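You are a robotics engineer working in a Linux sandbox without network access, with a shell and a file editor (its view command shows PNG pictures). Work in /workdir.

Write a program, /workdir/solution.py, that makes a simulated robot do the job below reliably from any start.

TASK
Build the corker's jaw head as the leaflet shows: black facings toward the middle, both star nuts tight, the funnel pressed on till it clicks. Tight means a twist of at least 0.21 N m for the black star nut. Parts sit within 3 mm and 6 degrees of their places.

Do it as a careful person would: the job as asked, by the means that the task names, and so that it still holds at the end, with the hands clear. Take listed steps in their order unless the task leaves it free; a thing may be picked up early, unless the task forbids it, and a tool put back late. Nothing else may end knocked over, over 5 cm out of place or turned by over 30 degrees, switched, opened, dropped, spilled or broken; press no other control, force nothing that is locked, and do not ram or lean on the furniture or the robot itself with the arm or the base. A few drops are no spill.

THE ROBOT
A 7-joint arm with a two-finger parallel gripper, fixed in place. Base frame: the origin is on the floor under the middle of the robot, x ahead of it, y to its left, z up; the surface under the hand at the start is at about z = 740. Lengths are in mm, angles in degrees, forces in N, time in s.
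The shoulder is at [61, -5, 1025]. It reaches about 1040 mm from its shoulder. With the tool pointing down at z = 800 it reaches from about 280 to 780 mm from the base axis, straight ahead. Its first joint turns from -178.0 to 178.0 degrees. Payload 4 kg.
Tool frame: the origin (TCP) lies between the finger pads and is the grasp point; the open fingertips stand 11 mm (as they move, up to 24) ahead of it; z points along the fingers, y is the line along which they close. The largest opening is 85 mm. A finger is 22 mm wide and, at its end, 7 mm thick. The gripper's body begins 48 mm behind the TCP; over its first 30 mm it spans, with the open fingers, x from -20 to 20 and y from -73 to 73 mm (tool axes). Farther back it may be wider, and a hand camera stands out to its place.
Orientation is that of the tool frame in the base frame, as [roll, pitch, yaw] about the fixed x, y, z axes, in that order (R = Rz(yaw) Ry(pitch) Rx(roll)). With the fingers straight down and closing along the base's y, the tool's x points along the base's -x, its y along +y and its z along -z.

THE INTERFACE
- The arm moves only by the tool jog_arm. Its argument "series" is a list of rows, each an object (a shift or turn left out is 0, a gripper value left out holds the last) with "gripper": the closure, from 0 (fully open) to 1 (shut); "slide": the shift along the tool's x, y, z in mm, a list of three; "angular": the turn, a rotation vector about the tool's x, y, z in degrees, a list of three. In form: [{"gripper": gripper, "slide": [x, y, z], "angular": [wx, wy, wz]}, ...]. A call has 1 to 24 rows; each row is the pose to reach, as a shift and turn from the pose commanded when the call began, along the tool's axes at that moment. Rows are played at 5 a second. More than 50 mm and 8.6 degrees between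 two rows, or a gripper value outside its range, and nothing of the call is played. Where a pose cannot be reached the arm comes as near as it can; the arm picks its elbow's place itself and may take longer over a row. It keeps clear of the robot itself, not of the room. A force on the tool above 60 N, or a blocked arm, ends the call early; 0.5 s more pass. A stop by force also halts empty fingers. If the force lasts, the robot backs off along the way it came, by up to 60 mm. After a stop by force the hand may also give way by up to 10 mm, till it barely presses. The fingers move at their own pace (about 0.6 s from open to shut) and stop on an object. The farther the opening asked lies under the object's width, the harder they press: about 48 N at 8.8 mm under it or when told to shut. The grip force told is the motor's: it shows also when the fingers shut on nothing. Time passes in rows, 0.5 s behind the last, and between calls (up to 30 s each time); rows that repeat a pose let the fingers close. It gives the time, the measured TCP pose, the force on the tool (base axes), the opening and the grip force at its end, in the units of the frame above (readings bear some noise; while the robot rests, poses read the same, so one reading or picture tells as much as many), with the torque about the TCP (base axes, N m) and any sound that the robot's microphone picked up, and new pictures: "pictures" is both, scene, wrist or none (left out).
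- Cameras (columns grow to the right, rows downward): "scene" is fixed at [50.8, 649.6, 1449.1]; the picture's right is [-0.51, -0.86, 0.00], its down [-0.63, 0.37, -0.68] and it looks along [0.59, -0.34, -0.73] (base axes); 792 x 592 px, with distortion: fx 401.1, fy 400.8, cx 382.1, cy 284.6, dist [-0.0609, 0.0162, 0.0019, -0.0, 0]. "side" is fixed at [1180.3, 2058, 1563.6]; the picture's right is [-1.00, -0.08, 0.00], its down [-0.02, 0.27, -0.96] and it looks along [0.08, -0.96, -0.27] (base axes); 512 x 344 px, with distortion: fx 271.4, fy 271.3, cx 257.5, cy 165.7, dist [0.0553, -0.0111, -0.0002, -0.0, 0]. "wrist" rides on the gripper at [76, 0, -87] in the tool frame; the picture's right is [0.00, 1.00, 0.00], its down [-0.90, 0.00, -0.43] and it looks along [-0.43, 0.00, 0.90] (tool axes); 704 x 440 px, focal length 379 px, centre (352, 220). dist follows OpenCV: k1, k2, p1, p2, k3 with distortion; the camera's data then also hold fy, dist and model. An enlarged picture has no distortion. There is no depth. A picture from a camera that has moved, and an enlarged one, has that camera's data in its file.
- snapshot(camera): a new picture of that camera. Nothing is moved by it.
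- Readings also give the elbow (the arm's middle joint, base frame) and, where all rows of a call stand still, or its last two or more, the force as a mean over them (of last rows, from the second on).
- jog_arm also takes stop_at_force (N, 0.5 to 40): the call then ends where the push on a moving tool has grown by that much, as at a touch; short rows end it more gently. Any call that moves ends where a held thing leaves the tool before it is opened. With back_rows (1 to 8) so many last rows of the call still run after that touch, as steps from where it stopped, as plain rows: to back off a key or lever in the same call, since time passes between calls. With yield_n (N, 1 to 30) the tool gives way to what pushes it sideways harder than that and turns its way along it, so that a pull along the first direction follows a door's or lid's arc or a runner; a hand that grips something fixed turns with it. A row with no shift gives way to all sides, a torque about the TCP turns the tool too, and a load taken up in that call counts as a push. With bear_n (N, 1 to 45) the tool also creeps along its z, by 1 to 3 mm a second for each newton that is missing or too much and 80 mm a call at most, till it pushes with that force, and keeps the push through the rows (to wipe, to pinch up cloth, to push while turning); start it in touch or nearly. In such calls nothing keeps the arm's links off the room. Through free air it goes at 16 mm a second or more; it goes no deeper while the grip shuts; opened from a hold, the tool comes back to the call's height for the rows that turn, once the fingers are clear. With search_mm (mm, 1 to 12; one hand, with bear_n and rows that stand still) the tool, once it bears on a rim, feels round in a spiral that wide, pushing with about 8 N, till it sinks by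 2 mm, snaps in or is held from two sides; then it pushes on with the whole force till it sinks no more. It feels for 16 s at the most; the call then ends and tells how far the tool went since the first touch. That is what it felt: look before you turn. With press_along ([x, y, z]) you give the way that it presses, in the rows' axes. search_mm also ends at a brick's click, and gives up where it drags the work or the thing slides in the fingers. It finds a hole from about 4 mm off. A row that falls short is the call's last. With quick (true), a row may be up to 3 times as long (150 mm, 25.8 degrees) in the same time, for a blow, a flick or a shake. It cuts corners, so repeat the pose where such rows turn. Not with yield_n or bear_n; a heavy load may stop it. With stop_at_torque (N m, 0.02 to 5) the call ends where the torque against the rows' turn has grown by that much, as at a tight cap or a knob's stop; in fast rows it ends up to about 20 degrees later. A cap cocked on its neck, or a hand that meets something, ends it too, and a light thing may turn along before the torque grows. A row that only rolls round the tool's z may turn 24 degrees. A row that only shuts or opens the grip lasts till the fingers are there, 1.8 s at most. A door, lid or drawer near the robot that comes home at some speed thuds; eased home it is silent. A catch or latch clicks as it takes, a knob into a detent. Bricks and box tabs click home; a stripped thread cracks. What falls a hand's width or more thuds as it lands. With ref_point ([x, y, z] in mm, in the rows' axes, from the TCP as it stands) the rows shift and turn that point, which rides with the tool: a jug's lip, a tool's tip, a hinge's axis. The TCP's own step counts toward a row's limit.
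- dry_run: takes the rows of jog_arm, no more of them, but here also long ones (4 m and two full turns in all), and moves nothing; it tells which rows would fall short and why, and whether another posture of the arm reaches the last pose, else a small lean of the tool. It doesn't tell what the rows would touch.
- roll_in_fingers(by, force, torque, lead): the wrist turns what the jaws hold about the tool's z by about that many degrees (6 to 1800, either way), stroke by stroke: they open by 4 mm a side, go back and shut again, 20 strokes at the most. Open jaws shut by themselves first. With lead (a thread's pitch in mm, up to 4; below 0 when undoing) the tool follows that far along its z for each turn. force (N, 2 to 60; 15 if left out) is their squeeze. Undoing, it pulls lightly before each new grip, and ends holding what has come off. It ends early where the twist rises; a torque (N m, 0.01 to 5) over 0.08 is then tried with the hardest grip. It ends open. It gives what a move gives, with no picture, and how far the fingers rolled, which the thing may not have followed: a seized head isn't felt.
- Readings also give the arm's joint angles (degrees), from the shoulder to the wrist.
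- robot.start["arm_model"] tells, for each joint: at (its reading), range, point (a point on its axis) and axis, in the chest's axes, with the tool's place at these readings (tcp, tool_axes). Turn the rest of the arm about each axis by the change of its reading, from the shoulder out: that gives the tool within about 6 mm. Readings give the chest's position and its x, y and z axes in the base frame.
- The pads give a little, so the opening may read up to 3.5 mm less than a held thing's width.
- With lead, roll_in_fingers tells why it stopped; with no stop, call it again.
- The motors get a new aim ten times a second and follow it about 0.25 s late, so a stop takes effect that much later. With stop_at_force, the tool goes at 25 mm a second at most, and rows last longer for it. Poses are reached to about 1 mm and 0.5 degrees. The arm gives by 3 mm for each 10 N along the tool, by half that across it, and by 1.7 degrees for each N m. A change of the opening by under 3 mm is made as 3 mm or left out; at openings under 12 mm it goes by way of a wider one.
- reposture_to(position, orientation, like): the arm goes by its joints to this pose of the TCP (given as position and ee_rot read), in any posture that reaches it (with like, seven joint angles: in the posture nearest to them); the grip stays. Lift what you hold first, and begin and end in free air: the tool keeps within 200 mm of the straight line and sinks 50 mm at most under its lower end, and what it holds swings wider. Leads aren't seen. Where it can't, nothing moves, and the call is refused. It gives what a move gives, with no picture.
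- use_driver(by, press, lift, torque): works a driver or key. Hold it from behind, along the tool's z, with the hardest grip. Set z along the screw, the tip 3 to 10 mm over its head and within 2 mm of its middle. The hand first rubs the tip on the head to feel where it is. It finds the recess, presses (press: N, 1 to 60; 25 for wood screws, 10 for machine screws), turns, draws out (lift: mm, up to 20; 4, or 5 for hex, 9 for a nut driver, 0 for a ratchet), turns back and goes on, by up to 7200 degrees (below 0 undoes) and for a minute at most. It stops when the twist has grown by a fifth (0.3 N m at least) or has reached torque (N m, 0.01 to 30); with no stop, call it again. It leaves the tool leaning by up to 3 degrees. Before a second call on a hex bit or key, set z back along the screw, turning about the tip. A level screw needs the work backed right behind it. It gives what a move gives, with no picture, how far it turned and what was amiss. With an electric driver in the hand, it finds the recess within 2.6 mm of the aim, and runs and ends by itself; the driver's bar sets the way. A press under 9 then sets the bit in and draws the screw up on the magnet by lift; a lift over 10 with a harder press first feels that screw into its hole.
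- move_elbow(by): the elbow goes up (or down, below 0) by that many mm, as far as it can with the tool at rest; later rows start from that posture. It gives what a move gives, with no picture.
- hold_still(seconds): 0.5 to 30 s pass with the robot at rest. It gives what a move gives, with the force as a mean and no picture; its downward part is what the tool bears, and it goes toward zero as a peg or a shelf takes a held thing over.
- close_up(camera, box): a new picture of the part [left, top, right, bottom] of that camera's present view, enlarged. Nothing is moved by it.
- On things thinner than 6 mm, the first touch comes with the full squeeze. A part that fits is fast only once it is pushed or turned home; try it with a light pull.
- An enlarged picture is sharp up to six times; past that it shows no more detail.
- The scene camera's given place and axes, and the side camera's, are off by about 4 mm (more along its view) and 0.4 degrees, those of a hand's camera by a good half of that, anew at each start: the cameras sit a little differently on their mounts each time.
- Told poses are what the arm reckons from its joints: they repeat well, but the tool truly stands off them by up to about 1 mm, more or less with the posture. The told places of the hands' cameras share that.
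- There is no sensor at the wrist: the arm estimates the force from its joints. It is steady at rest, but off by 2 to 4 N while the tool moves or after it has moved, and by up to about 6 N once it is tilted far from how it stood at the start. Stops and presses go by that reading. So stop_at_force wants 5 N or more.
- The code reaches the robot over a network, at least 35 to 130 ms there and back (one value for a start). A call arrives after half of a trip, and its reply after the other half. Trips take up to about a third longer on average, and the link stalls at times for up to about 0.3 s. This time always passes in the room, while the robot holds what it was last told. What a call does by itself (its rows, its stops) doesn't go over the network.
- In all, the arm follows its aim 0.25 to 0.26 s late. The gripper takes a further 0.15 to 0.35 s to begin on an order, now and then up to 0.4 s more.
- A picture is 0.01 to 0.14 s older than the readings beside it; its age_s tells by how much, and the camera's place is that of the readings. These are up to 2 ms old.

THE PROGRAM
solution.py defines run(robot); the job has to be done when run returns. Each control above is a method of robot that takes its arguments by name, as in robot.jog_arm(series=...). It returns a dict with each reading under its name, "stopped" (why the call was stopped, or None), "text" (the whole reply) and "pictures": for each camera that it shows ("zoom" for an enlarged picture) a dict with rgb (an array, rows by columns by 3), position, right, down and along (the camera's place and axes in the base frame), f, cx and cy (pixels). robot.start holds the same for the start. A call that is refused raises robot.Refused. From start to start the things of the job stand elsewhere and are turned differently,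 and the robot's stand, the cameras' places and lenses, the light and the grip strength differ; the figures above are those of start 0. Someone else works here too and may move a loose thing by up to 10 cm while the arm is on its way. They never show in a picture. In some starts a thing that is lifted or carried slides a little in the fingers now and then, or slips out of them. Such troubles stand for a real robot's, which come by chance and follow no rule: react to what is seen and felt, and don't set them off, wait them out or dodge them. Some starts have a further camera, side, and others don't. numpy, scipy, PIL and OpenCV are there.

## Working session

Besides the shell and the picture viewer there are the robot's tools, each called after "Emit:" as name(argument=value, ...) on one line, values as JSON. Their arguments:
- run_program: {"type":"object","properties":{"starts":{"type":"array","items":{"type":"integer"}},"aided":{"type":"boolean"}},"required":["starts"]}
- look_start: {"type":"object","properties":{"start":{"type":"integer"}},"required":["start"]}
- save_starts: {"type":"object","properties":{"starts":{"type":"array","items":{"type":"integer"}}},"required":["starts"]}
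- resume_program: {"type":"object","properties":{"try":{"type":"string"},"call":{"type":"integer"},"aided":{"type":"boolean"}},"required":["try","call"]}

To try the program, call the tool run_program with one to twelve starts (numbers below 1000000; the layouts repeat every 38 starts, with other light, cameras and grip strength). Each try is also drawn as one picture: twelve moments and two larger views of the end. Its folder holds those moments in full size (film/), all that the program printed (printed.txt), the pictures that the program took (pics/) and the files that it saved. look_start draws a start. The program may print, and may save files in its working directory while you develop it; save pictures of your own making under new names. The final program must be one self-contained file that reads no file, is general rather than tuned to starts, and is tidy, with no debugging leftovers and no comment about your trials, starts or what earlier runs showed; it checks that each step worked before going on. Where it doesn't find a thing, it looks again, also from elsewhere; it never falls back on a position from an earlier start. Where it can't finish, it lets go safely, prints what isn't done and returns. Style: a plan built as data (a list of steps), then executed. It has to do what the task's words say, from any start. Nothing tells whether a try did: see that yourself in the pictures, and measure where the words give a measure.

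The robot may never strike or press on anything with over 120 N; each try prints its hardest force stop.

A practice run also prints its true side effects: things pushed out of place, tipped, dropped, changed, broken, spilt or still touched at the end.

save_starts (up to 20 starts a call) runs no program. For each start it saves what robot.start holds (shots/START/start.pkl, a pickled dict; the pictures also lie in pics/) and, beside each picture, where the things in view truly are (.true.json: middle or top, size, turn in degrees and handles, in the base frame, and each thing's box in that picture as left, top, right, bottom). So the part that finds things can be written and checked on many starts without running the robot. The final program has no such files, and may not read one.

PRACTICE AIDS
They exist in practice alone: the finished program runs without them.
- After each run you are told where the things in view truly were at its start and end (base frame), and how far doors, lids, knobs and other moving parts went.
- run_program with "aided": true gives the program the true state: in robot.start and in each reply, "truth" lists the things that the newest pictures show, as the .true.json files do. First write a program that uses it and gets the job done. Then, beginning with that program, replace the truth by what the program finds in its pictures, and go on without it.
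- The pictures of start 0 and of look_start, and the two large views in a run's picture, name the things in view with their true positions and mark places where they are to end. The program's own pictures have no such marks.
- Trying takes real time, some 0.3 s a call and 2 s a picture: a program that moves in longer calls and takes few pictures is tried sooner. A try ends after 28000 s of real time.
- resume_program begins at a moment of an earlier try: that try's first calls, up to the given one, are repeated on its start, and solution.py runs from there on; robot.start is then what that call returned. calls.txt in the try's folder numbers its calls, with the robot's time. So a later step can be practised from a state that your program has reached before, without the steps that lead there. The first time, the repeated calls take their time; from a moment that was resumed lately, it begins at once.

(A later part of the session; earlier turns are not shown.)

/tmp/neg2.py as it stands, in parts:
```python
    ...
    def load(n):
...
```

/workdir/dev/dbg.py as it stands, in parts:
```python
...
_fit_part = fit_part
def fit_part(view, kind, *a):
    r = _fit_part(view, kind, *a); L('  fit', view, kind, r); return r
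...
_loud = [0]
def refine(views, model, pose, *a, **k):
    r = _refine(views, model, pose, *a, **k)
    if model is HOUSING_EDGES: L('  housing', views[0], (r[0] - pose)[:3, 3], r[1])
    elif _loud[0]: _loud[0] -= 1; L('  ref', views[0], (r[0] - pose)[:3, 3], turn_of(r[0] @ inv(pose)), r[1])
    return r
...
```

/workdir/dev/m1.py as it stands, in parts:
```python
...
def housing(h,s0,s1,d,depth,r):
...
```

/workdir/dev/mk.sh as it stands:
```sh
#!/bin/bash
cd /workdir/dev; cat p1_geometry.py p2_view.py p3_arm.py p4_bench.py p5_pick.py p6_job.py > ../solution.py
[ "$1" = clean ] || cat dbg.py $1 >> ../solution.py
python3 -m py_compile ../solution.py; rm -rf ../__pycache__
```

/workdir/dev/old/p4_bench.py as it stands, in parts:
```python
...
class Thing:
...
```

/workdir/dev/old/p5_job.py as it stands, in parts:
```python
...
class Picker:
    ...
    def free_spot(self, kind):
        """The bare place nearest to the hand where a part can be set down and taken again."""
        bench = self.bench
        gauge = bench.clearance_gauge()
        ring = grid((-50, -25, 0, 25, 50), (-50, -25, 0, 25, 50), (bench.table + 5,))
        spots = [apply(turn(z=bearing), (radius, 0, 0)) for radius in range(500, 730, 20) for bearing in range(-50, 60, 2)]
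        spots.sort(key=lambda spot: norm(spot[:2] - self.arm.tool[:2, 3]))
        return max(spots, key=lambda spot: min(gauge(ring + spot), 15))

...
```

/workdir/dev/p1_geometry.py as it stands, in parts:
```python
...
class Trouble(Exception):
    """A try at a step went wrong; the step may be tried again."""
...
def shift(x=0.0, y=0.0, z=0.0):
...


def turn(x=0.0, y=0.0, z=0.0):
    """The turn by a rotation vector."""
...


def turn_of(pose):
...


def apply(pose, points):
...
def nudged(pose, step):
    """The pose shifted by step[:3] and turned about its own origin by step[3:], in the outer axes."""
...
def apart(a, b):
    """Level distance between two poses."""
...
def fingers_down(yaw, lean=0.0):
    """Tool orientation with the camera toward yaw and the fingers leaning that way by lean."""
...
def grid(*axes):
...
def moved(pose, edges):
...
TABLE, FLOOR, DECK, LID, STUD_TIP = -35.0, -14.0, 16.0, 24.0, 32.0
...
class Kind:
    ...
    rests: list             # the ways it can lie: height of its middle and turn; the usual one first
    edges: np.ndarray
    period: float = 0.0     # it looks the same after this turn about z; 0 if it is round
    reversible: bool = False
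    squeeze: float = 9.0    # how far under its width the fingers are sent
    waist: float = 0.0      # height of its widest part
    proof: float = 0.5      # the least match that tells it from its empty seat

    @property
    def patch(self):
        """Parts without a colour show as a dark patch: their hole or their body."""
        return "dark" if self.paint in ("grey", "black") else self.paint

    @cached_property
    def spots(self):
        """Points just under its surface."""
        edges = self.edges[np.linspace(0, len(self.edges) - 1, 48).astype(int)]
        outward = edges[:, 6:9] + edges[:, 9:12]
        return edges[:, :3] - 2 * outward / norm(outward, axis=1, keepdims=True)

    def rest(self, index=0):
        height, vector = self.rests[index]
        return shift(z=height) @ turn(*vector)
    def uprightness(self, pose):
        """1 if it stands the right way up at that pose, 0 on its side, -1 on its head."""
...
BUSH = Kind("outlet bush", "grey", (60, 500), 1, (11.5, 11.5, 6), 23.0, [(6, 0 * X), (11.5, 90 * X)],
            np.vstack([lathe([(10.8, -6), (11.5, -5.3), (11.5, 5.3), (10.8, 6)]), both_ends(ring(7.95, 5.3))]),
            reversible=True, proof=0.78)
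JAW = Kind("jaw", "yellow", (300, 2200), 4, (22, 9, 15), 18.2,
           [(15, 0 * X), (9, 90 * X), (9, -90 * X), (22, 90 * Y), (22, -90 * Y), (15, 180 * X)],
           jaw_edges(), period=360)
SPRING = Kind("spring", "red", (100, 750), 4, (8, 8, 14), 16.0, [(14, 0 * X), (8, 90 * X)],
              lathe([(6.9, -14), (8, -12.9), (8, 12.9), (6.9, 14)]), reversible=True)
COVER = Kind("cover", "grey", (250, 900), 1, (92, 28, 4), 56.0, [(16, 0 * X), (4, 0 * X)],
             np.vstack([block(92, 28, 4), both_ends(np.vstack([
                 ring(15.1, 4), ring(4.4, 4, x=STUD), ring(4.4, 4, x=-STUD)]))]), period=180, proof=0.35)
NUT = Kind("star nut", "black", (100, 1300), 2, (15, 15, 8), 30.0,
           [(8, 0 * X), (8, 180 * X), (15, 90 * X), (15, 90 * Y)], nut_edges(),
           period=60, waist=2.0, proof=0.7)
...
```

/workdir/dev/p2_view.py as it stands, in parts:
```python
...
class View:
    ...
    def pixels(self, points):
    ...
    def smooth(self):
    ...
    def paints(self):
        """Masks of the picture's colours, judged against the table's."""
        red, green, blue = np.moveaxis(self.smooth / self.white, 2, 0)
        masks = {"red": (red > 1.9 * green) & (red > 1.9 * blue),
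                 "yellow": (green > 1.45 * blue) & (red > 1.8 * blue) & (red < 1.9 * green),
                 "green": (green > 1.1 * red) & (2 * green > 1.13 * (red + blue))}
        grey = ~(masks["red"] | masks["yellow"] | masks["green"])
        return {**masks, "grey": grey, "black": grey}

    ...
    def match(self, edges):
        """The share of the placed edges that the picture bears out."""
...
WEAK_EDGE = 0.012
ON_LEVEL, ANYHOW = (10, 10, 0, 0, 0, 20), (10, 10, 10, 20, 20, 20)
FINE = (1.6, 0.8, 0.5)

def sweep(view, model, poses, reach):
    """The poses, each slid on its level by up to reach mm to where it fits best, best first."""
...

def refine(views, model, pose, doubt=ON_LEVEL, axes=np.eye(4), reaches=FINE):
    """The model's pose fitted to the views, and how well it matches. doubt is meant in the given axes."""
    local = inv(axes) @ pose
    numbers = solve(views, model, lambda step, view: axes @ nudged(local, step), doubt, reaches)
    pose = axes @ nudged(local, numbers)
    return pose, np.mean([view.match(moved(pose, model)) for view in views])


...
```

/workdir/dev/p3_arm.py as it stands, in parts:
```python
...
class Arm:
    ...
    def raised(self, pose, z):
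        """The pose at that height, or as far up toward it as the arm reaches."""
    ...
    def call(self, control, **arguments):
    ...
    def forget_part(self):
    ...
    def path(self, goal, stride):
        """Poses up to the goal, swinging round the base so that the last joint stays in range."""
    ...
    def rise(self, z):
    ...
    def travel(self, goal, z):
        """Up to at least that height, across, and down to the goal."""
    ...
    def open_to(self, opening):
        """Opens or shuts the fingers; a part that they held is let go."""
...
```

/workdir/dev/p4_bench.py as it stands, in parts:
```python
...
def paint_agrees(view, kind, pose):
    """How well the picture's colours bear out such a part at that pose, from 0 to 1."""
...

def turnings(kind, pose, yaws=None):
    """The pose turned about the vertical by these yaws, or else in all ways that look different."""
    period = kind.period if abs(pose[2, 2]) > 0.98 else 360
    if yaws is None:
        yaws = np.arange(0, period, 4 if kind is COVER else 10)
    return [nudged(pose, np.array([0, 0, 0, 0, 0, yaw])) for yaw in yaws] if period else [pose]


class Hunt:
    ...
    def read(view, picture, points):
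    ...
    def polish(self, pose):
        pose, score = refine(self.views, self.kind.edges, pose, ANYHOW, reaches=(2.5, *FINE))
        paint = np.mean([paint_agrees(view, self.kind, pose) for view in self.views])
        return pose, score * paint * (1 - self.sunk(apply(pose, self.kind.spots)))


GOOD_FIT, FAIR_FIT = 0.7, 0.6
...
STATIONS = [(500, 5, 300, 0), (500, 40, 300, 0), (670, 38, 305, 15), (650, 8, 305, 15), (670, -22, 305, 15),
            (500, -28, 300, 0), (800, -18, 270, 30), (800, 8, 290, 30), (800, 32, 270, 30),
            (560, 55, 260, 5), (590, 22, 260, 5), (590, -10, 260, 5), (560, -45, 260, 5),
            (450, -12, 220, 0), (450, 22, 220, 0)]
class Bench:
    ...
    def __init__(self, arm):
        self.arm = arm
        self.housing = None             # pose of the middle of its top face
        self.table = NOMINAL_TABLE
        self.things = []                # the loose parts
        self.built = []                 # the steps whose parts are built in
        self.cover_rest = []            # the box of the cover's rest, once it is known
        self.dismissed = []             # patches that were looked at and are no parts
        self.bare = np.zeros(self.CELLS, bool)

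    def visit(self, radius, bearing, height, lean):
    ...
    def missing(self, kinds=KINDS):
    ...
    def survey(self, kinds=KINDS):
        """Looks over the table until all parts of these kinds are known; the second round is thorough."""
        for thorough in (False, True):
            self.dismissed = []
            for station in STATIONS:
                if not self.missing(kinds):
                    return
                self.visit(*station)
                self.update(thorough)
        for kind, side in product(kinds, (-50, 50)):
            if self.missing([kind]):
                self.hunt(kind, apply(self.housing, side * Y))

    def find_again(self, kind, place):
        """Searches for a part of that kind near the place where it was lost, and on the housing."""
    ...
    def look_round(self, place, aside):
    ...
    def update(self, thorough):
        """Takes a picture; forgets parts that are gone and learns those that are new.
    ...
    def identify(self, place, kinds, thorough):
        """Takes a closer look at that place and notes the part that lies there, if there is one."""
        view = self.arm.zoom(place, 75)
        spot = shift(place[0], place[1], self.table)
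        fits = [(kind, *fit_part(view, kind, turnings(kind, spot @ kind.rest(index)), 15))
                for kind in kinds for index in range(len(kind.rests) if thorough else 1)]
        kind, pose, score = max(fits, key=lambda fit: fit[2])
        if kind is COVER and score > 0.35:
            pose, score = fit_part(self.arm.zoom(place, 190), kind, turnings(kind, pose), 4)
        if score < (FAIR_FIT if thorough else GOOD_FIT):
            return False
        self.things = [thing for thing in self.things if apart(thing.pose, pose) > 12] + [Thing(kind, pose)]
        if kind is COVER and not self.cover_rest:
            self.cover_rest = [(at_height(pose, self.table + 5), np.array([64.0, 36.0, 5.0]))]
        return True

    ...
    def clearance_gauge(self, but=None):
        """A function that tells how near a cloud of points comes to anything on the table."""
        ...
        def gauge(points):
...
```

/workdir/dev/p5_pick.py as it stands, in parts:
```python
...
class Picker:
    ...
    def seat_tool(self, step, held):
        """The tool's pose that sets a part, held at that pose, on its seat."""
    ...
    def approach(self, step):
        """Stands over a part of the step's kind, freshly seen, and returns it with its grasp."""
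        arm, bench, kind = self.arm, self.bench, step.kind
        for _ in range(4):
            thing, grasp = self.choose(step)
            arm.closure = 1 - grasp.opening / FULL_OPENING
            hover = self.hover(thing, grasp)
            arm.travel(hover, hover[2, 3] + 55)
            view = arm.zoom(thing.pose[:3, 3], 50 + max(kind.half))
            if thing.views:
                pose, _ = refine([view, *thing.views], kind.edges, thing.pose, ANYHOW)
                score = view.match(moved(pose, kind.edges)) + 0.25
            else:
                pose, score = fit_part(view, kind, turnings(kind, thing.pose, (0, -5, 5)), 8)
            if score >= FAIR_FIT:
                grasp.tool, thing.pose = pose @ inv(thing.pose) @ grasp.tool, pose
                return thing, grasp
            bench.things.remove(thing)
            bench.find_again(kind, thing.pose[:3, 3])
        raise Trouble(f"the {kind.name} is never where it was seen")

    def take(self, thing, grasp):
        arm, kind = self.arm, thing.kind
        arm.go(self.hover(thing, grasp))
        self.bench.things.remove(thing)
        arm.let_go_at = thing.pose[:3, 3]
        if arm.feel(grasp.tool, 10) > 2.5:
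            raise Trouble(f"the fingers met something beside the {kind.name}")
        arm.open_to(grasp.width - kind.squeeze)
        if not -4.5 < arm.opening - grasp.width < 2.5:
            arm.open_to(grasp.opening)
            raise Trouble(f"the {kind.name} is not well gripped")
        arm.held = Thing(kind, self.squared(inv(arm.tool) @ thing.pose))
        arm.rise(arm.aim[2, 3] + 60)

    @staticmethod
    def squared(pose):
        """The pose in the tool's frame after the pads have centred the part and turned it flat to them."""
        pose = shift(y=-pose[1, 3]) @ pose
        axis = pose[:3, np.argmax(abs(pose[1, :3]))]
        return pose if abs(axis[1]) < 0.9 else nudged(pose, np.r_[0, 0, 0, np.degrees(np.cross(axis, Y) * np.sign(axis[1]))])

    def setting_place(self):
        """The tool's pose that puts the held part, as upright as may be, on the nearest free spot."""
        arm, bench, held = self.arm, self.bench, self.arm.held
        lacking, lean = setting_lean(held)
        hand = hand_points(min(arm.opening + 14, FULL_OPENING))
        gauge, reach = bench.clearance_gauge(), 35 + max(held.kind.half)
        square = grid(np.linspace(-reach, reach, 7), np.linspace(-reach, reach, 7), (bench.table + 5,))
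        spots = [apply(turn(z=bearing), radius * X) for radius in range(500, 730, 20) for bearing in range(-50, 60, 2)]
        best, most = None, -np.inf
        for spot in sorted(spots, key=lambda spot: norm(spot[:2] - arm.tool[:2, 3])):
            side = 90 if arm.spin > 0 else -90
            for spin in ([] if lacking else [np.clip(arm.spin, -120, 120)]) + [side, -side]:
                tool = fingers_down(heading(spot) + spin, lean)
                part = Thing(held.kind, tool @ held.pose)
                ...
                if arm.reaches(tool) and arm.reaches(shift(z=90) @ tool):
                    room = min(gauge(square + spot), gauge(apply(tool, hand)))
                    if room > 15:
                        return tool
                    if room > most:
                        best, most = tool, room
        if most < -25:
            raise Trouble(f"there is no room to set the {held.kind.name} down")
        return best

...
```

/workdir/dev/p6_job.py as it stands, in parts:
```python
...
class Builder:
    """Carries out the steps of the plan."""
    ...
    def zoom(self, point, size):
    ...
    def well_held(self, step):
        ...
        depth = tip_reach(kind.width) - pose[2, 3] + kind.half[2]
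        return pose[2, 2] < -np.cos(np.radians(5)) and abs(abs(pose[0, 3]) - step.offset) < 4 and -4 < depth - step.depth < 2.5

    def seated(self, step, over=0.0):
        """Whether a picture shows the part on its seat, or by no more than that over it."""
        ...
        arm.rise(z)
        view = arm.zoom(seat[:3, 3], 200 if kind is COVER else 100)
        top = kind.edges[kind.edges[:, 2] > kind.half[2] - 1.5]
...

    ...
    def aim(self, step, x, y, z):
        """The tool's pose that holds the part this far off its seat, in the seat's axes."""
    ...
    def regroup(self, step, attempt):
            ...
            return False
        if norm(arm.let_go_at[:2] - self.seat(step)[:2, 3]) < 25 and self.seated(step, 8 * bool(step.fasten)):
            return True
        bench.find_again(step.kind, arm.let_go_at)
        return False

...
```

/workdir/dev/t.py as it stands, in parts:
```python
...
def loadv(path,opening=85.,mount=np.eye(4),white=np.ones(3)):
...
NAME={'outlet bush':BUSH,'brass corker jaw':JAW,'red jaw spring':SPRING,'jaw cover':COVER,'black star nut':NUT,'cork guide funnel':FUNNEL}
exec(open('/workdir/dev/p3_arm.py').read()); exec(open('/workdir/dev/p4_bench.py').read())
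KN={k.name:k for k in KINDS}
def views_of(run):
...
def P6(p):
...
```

```bash
cd /workdir && cat > /tmp/a.py <<'E'
exec(open('/workdir/dev/t.py').read())
import re
for d in sorted(glob.glob('/workdir/runs/022_*')):
    run=os.path.basename(d); L=open(d+'/log.txt').read().split('\n')
    V=json.load(open(d+'/views.json')); 
    pics=sorted((p for p in glob.glob(d+'/pics/*.png') if not p.split('/')[-1].startswith('000')),key=lambda p:int(p.split('/')[-1].split('_')[0]))
    out={'nut':[],'neg':[],'bush':[],'cover':[]}
    for l in L:
        m=re.match(r'  fit v(\d+) (star nut|outlet bush|cover) \[([^\]]*)\] (\S+)',l)
        if m and float(m.group(4))>0.5:
            n=int(m.group(1)); p=np.array(m.group(3).split(),float); kind=KN[m.group(2)]
            v,pp=[(v,q) for v,q in zip(V,pics) if v['n']==n][0]
            name={'star nut':'black star nut','outlet bush':'outlet bush','cover':'jaw cover'}[kind.name]
            ok=any(t[0]==name and norm(np.array(t[1:3])-p[:2])<8 for t in v['truth'])
            key={'star nut':'nut','outlet bush':'bush','cover':'cover'}[kind.name] if ok else 'neg'
            if len(out[key])>=4 or (key=='neg' and kind is not NUT): continue
            view=loadv(pp,v['opening'],np.array(v['mount']),np.array(v['white'])); view.tool=np.array(v['tool'])
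            pose=shift(*p[:3])@turn(z=p[3])@turn(x=p[4])
            c,r=np.clip(np.rint(view.pixels(apply(pose,kind.spots))),0,view.size-1).astype(int).T
            out[key].append(f"{np.percentile(view.smooth[r,c,1],70)/view.white[1]:.2f}")
    print(run[4:],int(V[-1]['white'][1]),*[k+' '+' '.join(v) for k,v in out.items()],sep=' | ')
E
python3 /tmp/a.py
```

```text
start0 | 114 | nut 0.48 0.54 0.58 0.53 | neg  | bush 1.38 1.34 | cover 1.10 1.47 1.44
start1 | 99 | nut 0.49 0.48 0.58 0.53 | neg  | bush 1.53 1.27 | cover 1.79 1.58 1.49
start13 | 114 | nut 0.54 0.56 | neg 0.29 0.26 0.60 0.76 | bush 1.40 1.49 1.24 | cover 1.51 1.59 1.50
start15 | 95 | nut 0.53 0.49 0.58 0.59 | neg  | bush 1.30 1.48 | cover 1.53 1.49 1.34
start16 | 99 | nut 0.63 0.70 | neg  | bush 1.51 1.38 | cover 1.75 1.86
start17 | 85 | nut 0.52 0.54 0.69 0.65 | neg 1.98 | bush 1.08 0.88 | cover 1.34 1.44 1.63
start18 | 101 | nut 0.44 0.55 | neg 1.41 1.52 1.47 1.46 | bush 1.44 1.55 1.58 1.66 | cover 1.42 1.43 1.41 1.62
start19 | 103 | nut 0.49 0.47 0.51 0.37 | neg  | bush 1.00 1.30 | cover 1.09 1.37 1.31
start2 | 112 | nut 0.46 0.48 0.66 0.39 | neg 0.33 | bush 1.35 1.22 1.38 | cover 1.44 1.26 1.33
start3 | 103 | nut 0.48 0.55 0.35 0.51 | neg  | bush 1.40 1.36 1.34 1.53 | cover 1.62 1.54 1.51
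start44 | 108 | nut 0.51 0.52 0.56 0.64 | neg  | bush 1.52 1.36 | cover 1.41 1.30 1.41
start50 | 108 | nut 0.51 0.46 0.53 0.58 | neg  | bush 1.09 0.85 | cover 1.43 1.45 1.47
```

```bash
cd /workdir && python3 - <<'E'
def sub(p, old, new):
    s=open(p).read(); assert s.count(old)==1, (p, old, s.count(old)); open(p,'w').write(s.replace(old,new))
def between(p, a, b, new):
    s=open(p).read(); i=s.index(a); j=s.index(b,i); open(p,'w').write(s[:i]+new+s[j:])
sub('dev/p2_view.py','return {**masks, "grey": grey, "black": grey}','return {**masks, "grey": grey, "black": grey & (green < 0.85)}')
between('dev/p4_bench.py','def fit_part(','def turnings(','''def fit_part(view, kind, poses, reach, doubt=None, axes=np.eye(4)):
    """The best pose of such a part near the rough poses, and its score."""
    doubt = doubt or (10, 10, 4 * (kind is COVER), 0, 0, 20 * bool(period_of(kind, poses[0])))
    fits = [refine([view], kind.edges, pose, doubt, axes) for pose in sweep(view, kind.edges, poses, reach)[:3]]
    fits = [(pose, score * paint_agrees(view, kind, pose)) for pose, score in fits]
    return max(fits, key=lambda fit: fit[1], default=(poses[0], 0.0))


def period_of(kind, pose):
    return kind.period if abs(pose[2, 2]) > 0.98 else 360


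''')
sub('dev/p4_bench.py','    period = kind.period if abs(pose[2, 2]) > 0.98 else 360\n    if yaws','    period = period_of(kind, pose)\n    if yaws')
sub('dev/p2_view.py','ON_LEVEL, ANYHOW = (10, 10, 0, 0, 0, 20), (10, 10, 10, 20, 20, 20)\n','')
sub('dev/p2_view.py','def refine(views, model, pose, doubt=ON_LEVEL, axes','def refine(views, model, pose, doubt, axes')
sub('dev/p4_bench.py','''        pose, score = refine(self.views, self.kind.edges, pose, ANYHOW, reaches=(2.5, *FINE))
''','''        pose, score = refine(self.views, self.kind.edges, pose, self.kind.freedom, pose, (2.5, *FINE))
''')
sub('dev/p1_geometry.py','''    @cached_property
    def spots(self):''','''    @property
    def freedom(self):
        """The doubt, in its own axes, about the pose of a part that may lie anyhow."""
        return 10, 10, 10, 20, 20, 20 * bool(self.period)

    @cached_property
    def spots(self):''')
sub('dev/p5_pick.py','refine([view, *thing.views], kind.edges, thing.pose, ANYHOW)','refine([view, *thing.views], kind.edges, thing.pose, kind.freedom, thing.pose)')
# survey: doubtful places get a closer look, and no two rounds are alike
sub('dev/p4_bench.py','''        self.bare = np.zeros(self.CELLS, bool)
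''','''        self.doubtful = []              # (score, kind, place) of fits that were nearly good enough
        self.rounds = 0                 # of looks over the table
        self.bare = np.zeros(self.CELLS, bool)
''')
between('dev/p4_bench.py','        """Looks over the table until all','        for kind, side in product','''        """Looks over the table until all parts of these kinds are known; the second round is thorough."""
        for thorough in (False, True):
            self.dismissed, self.doubtful = [], []
            aside = (0, -9, 9, -5, 5)[self.rounds % 5]
            self.rounds += 1
            for radius, bearing, height, lean in STATIONS:
                if self.missing(kinds):
                    self.visit(radius, bearing + aside, height, lean)
                    self.update(thorough)
            for _, kind, place in sorted(self.doubtful, key=lambda fit: -fit[0])[:4]:
                if kind in self.missing(kinds):
                    self.look_round(place, 0)
''')
between('dev/p4_bench.py','        fits = [(kind, *fit_part(view, kind, turnings(kind, spot','        self.things = [thing for thing in self.things if apart','''        fits = [(kind, index, *fit_part(view, kind, turnings(kind, spot @ kind.rest(index)), 15))
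                for kind in kinds for index in range(len(kind.rests) if thorough else 1)]
        kind, _, pose, score = max(fits, key=lambda fit: fit[3] - 0.1 * bool(fit[1]))
        if kind is COVER and score > 0.35:
            pose, score = fit_part(self.arm.zoom(place, 190), kind, turnings(kind, pose), 4)
        if score < (FAIR_FIT if thorough else GOOD_FIT):
            self.doubtful += [(score, kind, place)] * bool(score > 0.45)
            return False
''')
# skewed holds
between('dev/p5_pick.py','        if not -4.5 < arm.opening - grasp.width < 2.5:','        arm.rise(arm.aim[2, 3] + 60)\n\n    @staticmethod','''        pose = inv(arm.tool) @ thing.pose
        if not grasp.width - 4.5 < arm.opening < max(grasp.width, np.ptp(moved(pose, kind.edges)[:, 1])) + 2.5:
            arm.open_to(grasp.opening)
            raise Trouble(f"the {kind.name} is not well gripped")
        pose = shift(y=-pose[1, 3]) @ pose
        arm.held = Thing(kind, pose if arm.opening > grasp.width + 1.5 and not grasp.final else self.squared(pose))
''')
sub('dev/p5_pick.py','''after the pads have centred the part and turned it flat to them."""
        pose = shift(y=-pose[1, 3]) @ pose
''','''after the pads have turned the part flat to them."""
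''')
sub('dev/p5_pick.py','''        return pose if abs(axis[1]) < 0.9 else nudged(pose, np.r_[0, 0, 0, np.degrees(np.cross(axis, Y) * np.sign(axis[1]))])
''','''        vector = np.degrees(np.cross(axis, Y) * np.sign(axis[1]))
        return pose if abs(axis[1]) < 0.9 else nudged(pose, np.r_[0, 0, 0, vector])
''')
between('dev/p5_pick.py','        gauge, reach = bench.clearance_gauge()','        spots = [apply(turn(z=bearing)','''        gauge = bench.clearance_gauge()
        body = grid(*(np.linspace(-half, half, 2 + int(half / 5)) for half in held.kind.half))
''')
between('dev/p5_pick.py','        best, most = None, -np.inf\n        for spot','        for spot in sorted','        best, most = None, 2.0\n')
sub('dev/p5_pick.py','room = min(gauge(square + spot), gauge(apply(tool, hand)))\n                    if room > 15:','room = min(gauge(apply(tool @ held.pose, body)), 2 * gauge(apply(tool, hand)))\n                    if room > 40:')
sub('dev/p5_pick.py','        if most < -25:\n','        if best is None:\n')
sub('dev/p6_job.py','''        return pose[2, 2] < -np.cos(np.radians(5)) and abs(abs(pose[0, 3]) - step.offset) < 4 and -4 < depth - step.depth < 2.5
''','''        upright = pose[2, 2] < -np.cos(np.radians(5))
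        return upright and abs(abs(pose[0, 3]) - step.offset) < 4 and -6 < depth - step.depth < 2.5
''')
sub('dev/p6_job.py','''        if norm(arm.let_go_at[:2] - self.seat(step)[:2, 3]) < 25 and self.seated(step, 8 * bool(step.fasten)):
            return True
''','''        if norm(arm.let_go_at[:2] - self.seat(step)[:2, 3]) < 25:
            if all(self.seated(step, 8 * bool(step.fasten), yaw) for yaw in (0, 90)):
                return True
''')
between('dev/p6_job.py','    def seated(self, step, over=0.0):','        view = arm.zoom(seat[:3, 3]','''    def seated(self, step, over=0.0, yaw=None):
        """Whether a picture, from here or with the hand at that yaw, shows the part on its seat or just over it."""
        arm, kind, seat = self.arm, step.kind, self.seat(step)
        z = seat[2, 3] + kind.half[2] + 55
        if yaw is not None or apart(arm.aim, seat) > 15:
            arm.travel(shift(*seat[:2, 3], z + 15) @ fingers_down(yaw or 0), z + 50)
        arm.rise(z)
''')
E
sed -i 's/^def refine(views, model, pose, \*a/def refine(views, model, pose, *a/' dev/dbg.py; dev/mk.sh; grep -n "ON_LEVEL\|ANYHOW" dev/p*.py
cat > /tmp/a.py <<'E'
exec(open('/workdir/dev/t.py').read())
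v=views_of('022_start13')(85); spot=shift(602,-128,739.3)
for kind in (COVER,NUT,BUSH):
    for i in range(len(kind.rests)):
        p,s=fit_part(v,kind,turnings(kind,spot@kind.rest(i)),15); print(kind.name,i,P6(p),round(s,2))
E
python3 /tmp/a.py
```

```text
cover 0 [ 602.29 -126.06  755.13  105.16    0.  ] 0.79
cover 1 [ 602.35 -126.4   754.43  105.08    0.  ] 0.79
star nut 0 [ 602.35 -130.61  747.3    14.79    0.  ] 0.4
star nut 1 [ 602.73 -132.22  747.3    -3.21  180.  ] 0.32
star nut 2 [ 600.97 -128.85  754.3   104.68   90.  ] 0.82
star nut 3 [ 601.3  -129.84  754.3    13.79   90.  ] 0.59
outlet bush 0 [ 599.48 -133.21  745.3     0.      0.  ] 0.31
outlet bush 1 [ 603.37 -127.21  750.8   104.64   90.  ] 0.74
```

```bash
cd /workdir && python3 - <<'E'
def between(p, a, b, new):
    s=open(p).read(); i=s.index(a); j=s.index(b,i); open(p,'w').write(s[:i]+new+s[j:])
between('dev/p4_bench.py','        fits = [(kind, index, *fit_part(view','        if score < (FAIR_FIT if thorough','''        fits = []
        for kind in kinds:
            rests = [fit_part(view, kind, turnings(kind, spot @ kind.rest(index)), 15)
                     for index in range(len(kind.rests) if thorough else 1)]
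            pose, score = max(rests, key=lambda fit: fit[1])
            if kind is COVER and score > 0.45:
                pose, score = fit_part(self.arm.zoom(place, 190), kind, turnings(kind, pose), 4)
            fits.append((score + 0.1 * (kind.uprightness(pose) > 0.9) + 0.1 * (kind is COVER), kind, pose, score))
        _, kind, pose, score = max(fits, key=lambda fit: fit[0])
''')
E
cat > dev/x3.py <<'E'

# practice only: lets parts go on the way, to exercise the recovery
_sight = Builder.sight
_rng = []
def sight(self, step):
    arm, bench = self.arm, self.bench
    if not _rng: _rng.append(np.random.default_rng(int(arm.robot.start['pictures']['wrist']['rgb'].sum()))); _rng.append(set())
    rng, seen = _rng
    if step not in seen and (seen.add(step) or rng.random() < {JAW: 0.2, SPRING: 0.2, NUT: 0.4}.get(step.kind, 0.5)):
        goal = self.picker.seat_tool(step, arm.held.pose)
        z = goal[2, 3] + bench.housing[2, 3] + LID + 28 + step.kind.half[2] - self.seat(step)[2, 3]
        arm.rise(z)
        path = arm.path(arm.raised(goal, z), 40)[:24]
        k = int(rng.integers(len(path) // 3, len(path) + 1))
        rows = [inv(arm.aim) @ p for p in (path + path[-1:] * 3)[:k + 3]][-24:]
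        series = [{"gripper": arm.closure if i < len(rows) - 4 else max(0, arm.closure - 0.25), "slide": r[:3, 3].tolist(), "angular": turn_of(r).tolist()} for i, r in enumerate(rows)]
        arm.call(arm.robot.jog_arm, series=series); arm.aim = arm.tool
        arm.forget_part()
        raise Trouble(f'DROP {step.kind.name} at {apply(inv(bench.housing), arm.let_go_at).round()[:2]}')
    _sight(self, step)
Builder.sight = sight
E
dev/mk.sh x3.py
```

```text
(no output)
```

Emit:
run_program(starts=[13,16,18,38,39,40,41,42], aided=true)

```text
start 13: the program ran to its end; ended at 1104 s after 561 calls; force stops 1, the hardest at 60 N; side effects: none; picture: runs/023_start13/film.png
truly, at the start (base frame, mm): outlet bush middle [621.0, 272.0, 746.0], turned 85.0 degrees; brass corker jaw middle [501.0, 317.0, 755.0], turned -76.0 degrees; red jaw spring middle [525.0, -48.0, 754.0], turned -8.0 degrees; brass corker jaw middle [703.0, 429.0, 755.0], turned -98.0 degrees; red jaw spring middle [703.0, -45.0, 754.0], turned 52.0 degrees; brass corker jaw middle [691.0, 38.0, 755.0], turned -176.0 degrees; red jaw spring middle [487.0, -102.0, 754.0], turned -144.0 degrees; brass corker jaw middle [693.0, 219.0, 755.0], turned 150.0 degrees; red jaw spring middle [421.0, 208.0, 754.0], turned 9.0 degrees; jaw cover middle [605.0, -128.0, 756.0], turned -75.0 degrees; black star nut middle [569.0, -308.0, 748.0], turned 105.0 degrees; black star nut middle [449.0, -221.0, 748.0], turned -151.0 degrees; cork guide funnel middle [654.0, 332.0, 757.0], turned -173.0 degrees; jaw housing middle [570.0, 100.0, 776.0], turned -90.0 degrees; plate rest middle [605.0, -128.0, 746.0], turned -75.0 degrees
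truly, at the end (base frame, mm): outlet bush middle [570.0, 100.0, 755.0], turned -15.0 degrees; brass corker jaw middle [592.0, 109.0, 776.0], turned -91.0 degrees; red jaw spring middle [530.0, 91.0, 775.0], turned -9.0 degrees; brass corker jaw middle [579.0, 78.0, 776.0], turned 180.0 degrees; brass corker jaw middle [561.0, 123.0, 776.0], turned 0.0 degrees; brass corker jaw middle [548.0, 91.0, 776.0], turned 90.0 degrees; red jaw spring middle [610.0, 108.0, 775.0], turned -22.0 degrees; jaw cover middle [571.0, 100.0, 795.0], turned -91.0 degrees; black star nut middle [569.0, 24.0, 807.0], turned -38.0 degrees; black star nut middle [571.0, 176.0, 807.0], turned 24.0 degrees; cork guide funnel middle [571.0, 100.0, 810.0], turned 159.0 degrees; jaw housing middle [570.0, 100.0, 776.0], turned -91.0 degrees; plate rest middle [605.0, -128.0, 746.0], turned -75.0 degrees; leaflet middle [875.0, 131.0, 873.0], turned -80.0 degrees
58 DROP outlet bush at [ 0. -0.]
164 the jaw is not well gripped
269 DROP spring at [-15. -14.]
346 the cover slipped out of the fingers
384 DROP star nut at [ -21. -134.]

start 16: the program ran to its end; ended at 1154 s after 615 calls; force stops 0; side effects: none; picture: runs/023_start16/film.png
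truly, at the start (base frame, mm): outlet bush middle [429.0, 301.0, 746.0], turned -73.0 degrees; brass corker jaw middle [672.0, 241.0, 755.0], turned 157.0 degrees; red jaw spring middle [518.0, -109.0, 754.0], turned 175.0 degrees; brass corker jaw middle [573.0, 258.0, 755.0], turned 20.0 degrees; red jaw spring middle [686.0, -391.0, 754.0], turned 134.0 degrees; brass corker jaw middle [768.0, 105.0, 755.0], turned 148.0 degrees; red jaw spring middle [755.0, 165.0, 754.0], turned -125.0 degrees; brass corker jaw middle [474.0, 119.0, 755.0], turned 44.0 degrees; red jaw spring middle [485.0, -255.0, 754.0], turned 140.0 degrees; jaw cover middle [630.0, -192.0, 756.0], turned -69.0 degrees; black star nut middle [758.0, -43.0, 748.0], turned -94.0 degrees; black star nut middle [750.0, -385.0, 748.0], turned 167.0 degrees; cork guide funnel middle [630.0, 336.0, 757.0], turned -100.0 degrees; jaw housing middle [620.0, 50.0, 776.0], turned -90.0 degrees
truly, at the end (base frame, mm): outlet bush middle [620.0, 50.0, 755.0], turned 25.0 degrees; brass corker jaw middle [598.0, 41.0, 776.0], turned 89.0 degrees; red jaw spring middle [659.0, 58.0, 775.0], turned -170.0 degrees; brass corker jaw middle [611.0, 72.0, 776.0], turned 0.0 degrees; brass corker jaw middle [629.0, 27.0, 776.0], turned 180.0 degrees; red jaw spring middle [580.0, 41.0, 775.0], turned -140.0 degrees; brass corker jaw middle [642.0, 59.0, 776.0], turned -91.0 degrees; jaw cover middle [620.0, 49.0, 795.0], turned -91.0 degrees; black star nut middle [621.0, 126.0, 807.0], turned 80.0 degrees; black star nut middle [619.0, -26.0, 807.0], turned 16.0 degrees; cork guide funnel middle [620.0, 49.0, 810.0], turned -134.0 degrees; jaw housing middle [620.0, 50.0, 776.0], turned -91.0 degrees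; plate rest middle [630.0, -192.0, 746.0], turned -69.0 degrees
58 the outlet bush slipped out of the fingers
181 the jaw slipped out of the fingers
300 the spring slipped out of the fingers
326 the spring slipped out of the fingers
573 DROP funnel at [-0. -0.]

start 18: the program ran to its end; ended at 364 s after 330 calls; force stops 0; side effects: none; picture: runs/023_start18/film.png
truly, at the start (base frame, mm): outlet bush middle [452.0, 116.0, 746.0], turned -40.0 degrees; brass corker jaw middle [613.0, 294.0, 755.0], turned 121.0 degrees; red jaw spring middle [602.0, -59.0, 754.0], turned 68.0 degrees; brass corker jaw middle [496.0, 328.0, 755.0], turned 78.0 degrees; red jaw spring middle [462.0, -114.0, 754.0], turned -127.0 degrees; brass corker jaw middle [422.0, 475.0, 755.0], turned -33.0 degrees; red jaw spring middle [674.0, 265.0, 754.0], turned 35.0 degrees; brass corker jaw middle [386.0, 222.0, 755.0], turned 87.0 degrees; red jaw spring middle [661.0, 115.0, 754.0], turned -28.0 degrees; jaw cover middle [698.0, -135.0, 756.0], turned -113.0 degrees; black star nut middle [551.0, -247.0, 748.0], turned -87.0 degrees; black star nut middle [414.0, 22.0, 748.0], turned -157.0 degrees; cork guide funnel middle [640.0, 469.0, 757.0], turned -52.0 degrees; jaw housing middle [570.0, 100.0, 776.0], turned -90.0 degrees
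truly, at the end (base frame, mm): outlet bush middle [570.0, 100.0, 758.0], turned 180.0 degrees; brass corker jaw middle [613.0, 294.0, 755.0], turned 121.0 degrees; red jaw spring middle [602.0, -59.0, 754.0], turned 68.0 degrees; brass corker jaw middle [496.0, 328.0, 755.0], turned 78.0 degrees; red jaw spring middle [462.0, -114.0, 754.0], turned -127.0 degrees; brass corker jaw middle [422.0, 475.0, 755.0], turned -33.0 degrees; red jaw spring middle [674.0, 265.0, 754.0], turned 35.0 degrees; brass corker jaw middle [386.0, 222.0, 755.0], turned 87.0 degrees; red jaw spring middle [661.0, 115.0, 754.0], turned -28.0 degrees; jaw cover middle [698.0, -135.0, 756.0], turned -113.0 degrees; black star nut middle [551.0, -247.0, 748.0], turned -87.0 degrees; black star nut middle [414.0, 22.0, 748.0], turned -157.0 degrees; cork guide funnel middle [640.0, 469.0, 757.0], turned -52.0 degrees; jaw housing middle [570.0, 100.0, 776.0], turned -90.0 degrees; plate rest middle [698.0, -135.0, 746.0], turned -113.0 degrees
54 DROP outlet bush at [0. 0.]
165 no outlet bush was found that can be taken
280 no outlet bush was found that can be taken
292 no outlet bush was found that can be taken
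304 no outlet bush was found that can be taken
317 no outlet bush was found that can be taken
328 no outlet bush was found that can be taken
Stopped because no outlet bush was found that can be taken. Not done: outlet bush pressed into the bore, jaw 1 in the pocket, jaw 2 in the pocket, jaw 3 in the pocket, jaw 4 in the pocket, spring 1 in its slot, spring 2 in its slot, spring 3 in its slot, spring 4 in its slot, cover on the studs, star nut 1 tight, star nut 2 tight, funnel clicked into the cover.

start 38: the program ran to its end; ended at 1244 s after 721 calls; force stops 0; side effects: none; picture: runs/023_start38/film.png
truly, at the start (base frame, mm): outlet bush middle [704.0, 241.0, 746.0], turned 126.0 degrees; brass corker jaw middle [503.0, 332.0, 755.0], turned 124.0 degrees; red jaw spring middle [735.0, -326.0, 754.0], turned 149.0 degrees; brass corker jaw middle [395.0, 180.0, 755.0], turned -136.0 degrees; red jaw spring middle [722.0, -198.0, 754.0], turned 32.0 degrees; brass corker jaw middle [433.0, 107.0, 755.0], turned 76.0 degrees; red jaw spring middle [599.0, -175.0, 754.0], turned -77.0 degrees; brass corker jaw middle [684.0, 340.0, 755.0], turned 39.0 degrees; red jaw spring middle [479.0, 39.0, 754.0], turned 42.0 degrees; jaw cover middle [658.0, -251.0, 756.0], turned -90.0 degrees; black star nut middle [420.0, 17.0, 748.0], turned 64.0 degrees; black star nut middle [397.0, -156.0, 748.0], turned -119.0 degrees; cork guide funnel middle [719.0, 97.0, 757.0], turned -28.0 degrees; jaw housing middle [570.0, 0.0, 776.0], turned -90.0 degrees; plate rest middle [658.0, -251.0, 746.0], turned -90.0 degrees
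truly, at the end (base frame, mm): outlet bush middle [570.0, 0.0, 755.0], turned 108.0 degrees; brass corker jaw middle [548.0, -9.0, 776.0], turned 90.0 degrees; brass corker jaw middle [592.0, 9.0, 776.0], turned -90.0 degrees; red jaw spring middle [530.0, -9.0, 775.0], turned 43.0 degrees; brass corker jaw middle [561.0, 22.0, 776.0], turned -1.0 degrees; red jaw spring middle [610.0, 8.0, 775.0], turned -64.0 degrees; brass corker jaw middle [579.0, -22.0, 776.0], turned 179.0 degrees; jaw cover middle [571.0, -1.0, 795.0], turned -91.0 degrees; black star nut middle [570.0, -76.0, 807.0], turned -42.0 degrees; black star nut middle [571.0, 76.0, 807.0], turned 78.0 degrees; cork guide funnel middle [571.0, -1.0, 810.0], turned -172.0 degrees; jaw housing middle [570.0, 0.0, 776.0], turned -90.0 degrees; plate rest middle [658.0, -251.0, 746.0], turned -90.0 degrees; leaflet middle [890.0, 30.0, 873.0], turned -93.0 degrees
227 DROP spring at [40.  9.]
305 DROP spring at [-40.  -9.]
361 DROP spring at [  8. -40.]
455 DROP star nut at [-29.  62.]
522 DROP star nut at [ -0. -77.]
598 DROP funnel at [0. 0.]

start 39: the program ran to its end; ended at 992 s after 708 calls; force stops 0; side effects: none; picture: runs/023_start39/film.png
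truly, at the start (base frame, mm): outlet bush middle [754.0, 163.0, 746.0], turned -85.0 degrees; brass corker jaw middle [519.0, 180.0, 755.0], turned 106.0 degrees; red jaw spring middle [432.0, 96.0, 754.0], turned 118.0 degrees; brass corker jaw middle [616.0, 285.0, 755.0], turned 34.0 degrees; red jaw spring middle [513.0, -68.0, 754.0], turned 61.0 degrees; brass corker jaw middle [693.0, 292.0, 755.0], turned -58.0 degrees; red jaw spring middle [473.0, 117.0, 754.0], turned 170.0 degrees; brass corker jaw middle [824.0, 240.0, 755.0], turned 44.0 degrees; red jaw spring middle [650.0, -201.0, 754.0], turned 28.0 degrees; jaw cover middle [738.0, -117.0, 756.0], turned -80.0 degrees; black star nut middle [563.0, -229.0, 748.0], turned -110.0 degrees; black star nut middle [685.0, -251.0, 748.0], turned 93.0 degrees; cork guide funnel middle [757.0, 59.0, 757.0], turned 152.0 degrees
truly, at the end (base frame, mm): brass corker jaw middle [643.0, 109.0, 776.0], turned -90.0 degrees; brass corker jaw middle [611.0, 122.0, 776.0], turned 0.0 degrees; red jaw spring middle [580.0, 90.0, 775.0], turned 76.0 degrees; brass corker jaw middle [598.0, 90.0, 776.0], turned 90.0 degrees; brass corker jaw middle [630.0, 77.0, 776.0], turned -180.0 degrees; jaw cover middle [621.0, 100.0, 795.0], turned -90.0 degrees; black star nut middle [616.0, -86.0, 755.0], turned -8.0 degrees; black star nut middle [685.0, -251.0, 748.0], turned 93.0 degrees; cork guide funnel middle [757.0, 59.0, 757.0], turned 152.0 degrees; jaw housing middle [620.0, 100.0, 776.0], turned -90.0 degrees; plate rest middle [739.0, -121.0, 746.0], turned -79.0 degrees
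56 DROP outlet bush at [-0. -0.]
232 DROP spring at [-19.  38.]
294 DROP spring at [ 14. -57.]
386 DROP star nut at [ 27. -28.]
466 the star nut could not be stood up within reach
536 the star nut could not be stood up within reach
606 the star nut could not be stood up within reach
614 the star nut is not well gripped
667 the fingers met something beside the star nut
702 the fingers met something beside the star nut
Stopped because the fingers met something beside the star nut. Not done: star nut 1 tight, star nut 2 tight, funnel clicked into the cover.

start 40: the program ran to its end; ended at 244 s after 168 calls; force stops 0; side effects: none; picture: runs/023_start40/film.png
truly, at the start (base frame, mm): outlet bush middle [699.0, 350.0, 746.0], turned 33.0 degrees; brass corker jaw middle [570.0, 305.0, 755.0], turned 159.0 degrees; red jaw spring middle [809.0, 54.0, 754.0], turned 147.0 degrees; brass corker jaw middle [634.0, 224.0, 755.0], turned 171.0 degrees; red jaw spring middle [715.0, -62.0, 754.0], turned -60.0 degrees; brass corker jaw middle [734.0, 58.0, 755.0], turned -120.0 degrees; red jaw spring middle [681.0, -259.0, 754.0], turned -80.0 degrees; brass corker jaw middle [768.0, 180.0, 755.0], turned 124.0 degrees; red jaw spring middle [751.0, -306.0, 754.0], turned -169.0 degrees; jaw cover middle [591.0, -175.0, 756.0], turned -108.0 degrees; black star nut middle [746.0, -13.0, 748.0], turned -155.0 degrees; black star nut middle [695.0, -160.0, 748.0], turned -52.0 degrees; cork guide funnel middle [477.0, 362.0, 757.0], turned 25.0 degrees
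truly, at the end (base frame, mm): brass corker jaw middle [643.0, 59.0, 776.0], turned -90.0 degrees; red jaw spring middle [809.0, 54.0, 754.0], turned 147.0 degrees; brass corker jaw middle [612.0, 72.0, 776.0], turned 0.0 degrees; red jaw spring middle [715.0, -62.0, 754.0], turned -60.0 degrees; brass corker jaw middle [753.0, 57.0, 755.0], turned 4.0 degrees; red jaw spring middle [681.0, -259.0, 754.0], turned -80.0 degrees; brass corker jaw middle [768.0, 180.0, 755.0], turned 124.0 degrees; red jaw spring middle [751.0, -306.0, 754.0], turned -169.0 degrees; jaw cover middle [591.0, -175.0, 756.0], turned -108.0 degrees; black star nut middle [746.0, -13.0, 748.0], turned -155.0 degrees; black star nut middle [695.0, -160.0, 748.0], turned -52.0 degrees; cork guide funnel middle [477.0, 362.0, 757.0], turned 25.0 degrees; jaw housing middle [620.0, 50.0, 776.0], turned -90.0 degrees; plate rest middle [591.0, -175.0, 746.0], turned -108.0 degrees
144 DROP jaw at [49. -2.]
157 the arm fell short of its goal
159 the arm fell short of its goal
161 the arm fell short of its goal
163 the arm fell short of its goal
165 the arm fell short of its goal
167 the arm fell short of its goal
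Stopped because the arm fell short of its goal. Not done: jaw 3 in the pocket, jaw 4 in the pocket, spring 1 in its slot, spring 2 in its slot, spring 3 in its slot, spring 4 in its slot, cover on the studs, star nut 1 tight, star nut 2 tight, funnel clicked into the cover.

start 41: the program ran to its end; ended at 1438 s after 1249 calls; force stops 0; side effects: jaw spring2 on the floor; picture: runs/023_start41/film.png
truly, at the start (base frame, mm): outlet bush middle [494.0, 157.0, 746.0], turned 128.0 degrees; brass corker jaw middle [594.0, 568.0, 755.0], turned -150.0 degrees; red jaw spring middle [790.0, -24.0, 754.0], turned 102.0 degrees; brass corker jaw middle [417.0, 267.0, 755.0], turned 172.0 degrees; red jaw spring middle [682.0, 23.0, 754.0], turned -109.0 degrees; brass corker jaw middle [820.0, 116.0, 755.0], turned -126.0 degrees; red jaw spring middle [516.0, 276.0, 754.0], turned -119.0 degrees; brass corker jaw middle [821.0, 486.0, 755.0], turned -173.0 degrees; red jaw spring middle [480.0, -68.0, 754.0], turned -35.0 degrees; jaw cover middle [650.0, -106.0, 756.0], turned -57.0 degrees; black star nut middle [729.0, 118.0, 748.0], turned 123.0 degrees; black star nut middle [699.0, -311.0, 748.0], turned -29.0 degrees; cork guide funnel middle [567.0, 451.0, 757.0], turned 45.0 degrees; jaw housing middle [620.0, 150.0, 776.0], turned -90.0 degrees
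truly, at the end (base frame, mm): brass corker jaw middle [611.0, 172.0, 776.0], turned 0.0 degrees; red jaw spring middle [581.0, 141.0, 775.0], turned 102.0 degrees; brass corker jaw middle [642.0, 159.0, 776.0], turned -90.0 degrees; brass corker jaw middle [598.0, 140.0, 776.0], turned 90.0 degrees; brass corker jaw middle [629.0, 128.0, 776.0], turned 180.0 degrees; red jaw spring middle [660.0, 159.0, 775.0], turned -20.0 degrees; jaw cover middle [650.0, -106.0, 756.0], turned -57.0 degrees; black star nut middle [729.0, 118.0, 748.0], turned 123.0 degrees; black star nut middle [699.0, -311.0, 748.0], turned -29.0 degrees; cork guide funnel middle [567.0, 451.0, 757.0], turned 45.0 degrees; jaw housing middle [620.0, 150.0, 776.0], turned -90.0 degrees; plate rest middle [650.0, -106.0, 746.0], turned -57.0 degrees
146 DROP jaw at [-9. 23.]
218 the arm fell short of its goal
285 DROP spring at [-9. 40.]
490 no spring was found that can be taken
610 no spring was found that can be taken
754 no spring was found that can be taken
887 no spring was found that can be taken
1004 no spring was found that can be taken
1126 no spring was found that can be taken
1247 no spring was found that can be taken
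Stopped because no spring was found that can be taken. Not done: spring 4 in its slot, cover on the studs, star nut 1 tight, star nut 2 tight, funnel clicked into the cover.

start 42: the program ran to its end; ended at 387 s after 287 calls; force stops 0; side effects: none; picture: runs/023_start42/film.png
truly, at the start (base frame, mm): outlet bush middle [472.0, 123.0, 746.0], turned 127.0 degrees; brass corker jaw middle [391.0, 66.0, 755.0], turned 116.0 degrees; red jaw spring middle [463.0, -91.0, 754.0], turned -152.0 degrees; brass corker jaw middle [560.0, 223.0, 755.0], turned 8.0 degrees; red jaw spring middle [394.0, -334.0, 754.0], turned 142.0 degrees; brass corker jaw middle [402.0, -41.0, 755.0], turned 17.0 degrees; red jaw spring middle [542.0, -262.0, 754.0], turned -107.0 degrees; brass corker jaw middle [379.0, 230.0, 755.0], turned 101.0 degrees; red jaw spring middle [578.0, -326.0, 754.0], turned -27.0 degrees; jaw cover middle [669.0, -253.0, 756.0], turned -79.0 degrees; black star nut middle [522.0, -497.0, 748.0], turned -21.0 degrees; black star nut middle [550.0, -187.0, 748.0], turned -115.0 degrees; cork guide funnel middle [653.0, 191.0, 757.0], turned 103.0 degrees; jaw housing middle [570.0, 0.0, 776.0], turned -90.0 degrees
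truly, at the end (base frame, mm): outlet bush middle [571.0, 0.0, 755.0], turned 96.0 degrees; brass corker jaw middle [592.0, 9.0, 776.0], turned -90.0 degrees; red jaw spring middle [610.0, 9.0, 775.0], turned -136.0 degrees; brass corker jaw middle [580.0, -23.0, 776.0], turned -180.0 degrees; red jaw spring middle [561.0, 40.0, 775.0], turned 98.0 degrees; brass corker jaw middle [561.0, 22.0, 776.0], turned 0.0 degrees; red jaw spring middle [530.0, -9.0, 775.0], turned -77.0 degrees; brass corker jaw middle [548.0, -9.0, 776.0], turned 90.0 degrees; red jaw spring middle [611.0, -115.0, 748.0], turned -139.0 degrees; jaw cover middle [669.0, -253.0, 756.0], turned -79.0 degrees; black star nut middle [522.0, -497.0, 748.0], turned -21.0 degrees; black star nut middle [544.0, -191.0, 748.0], turned -118.0 degrees; cork guide funnel middle [653.0, 191.0, 757.0], turned 103.0 degrees; jaw housing middle [570.0, 0.0, 776.0], turned -90.0 degrees; plate rest middle [669.0, -253.0, 746.0], turned -79.0 degrees; leaflet middle [880.0, -15.0, 873.0], turned -76.0 degrees
61 DROP outlet bush at [ 0. -1.]
257 the spring slipped out of the fingers
265 no spring was found that can be taken
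269 no spring was found that can be taken
273 no spring was found that can be taken
277 no spring was found that can be taken
281 no spring was found that can be taken
285 no spring was found that can be taken
Stopped because no spring was found that can be taken. Not done: spring 4 in its slot, cover on the studs, star nut 1 tight, star nut 2 tight, funnel clicked into the cover.
```

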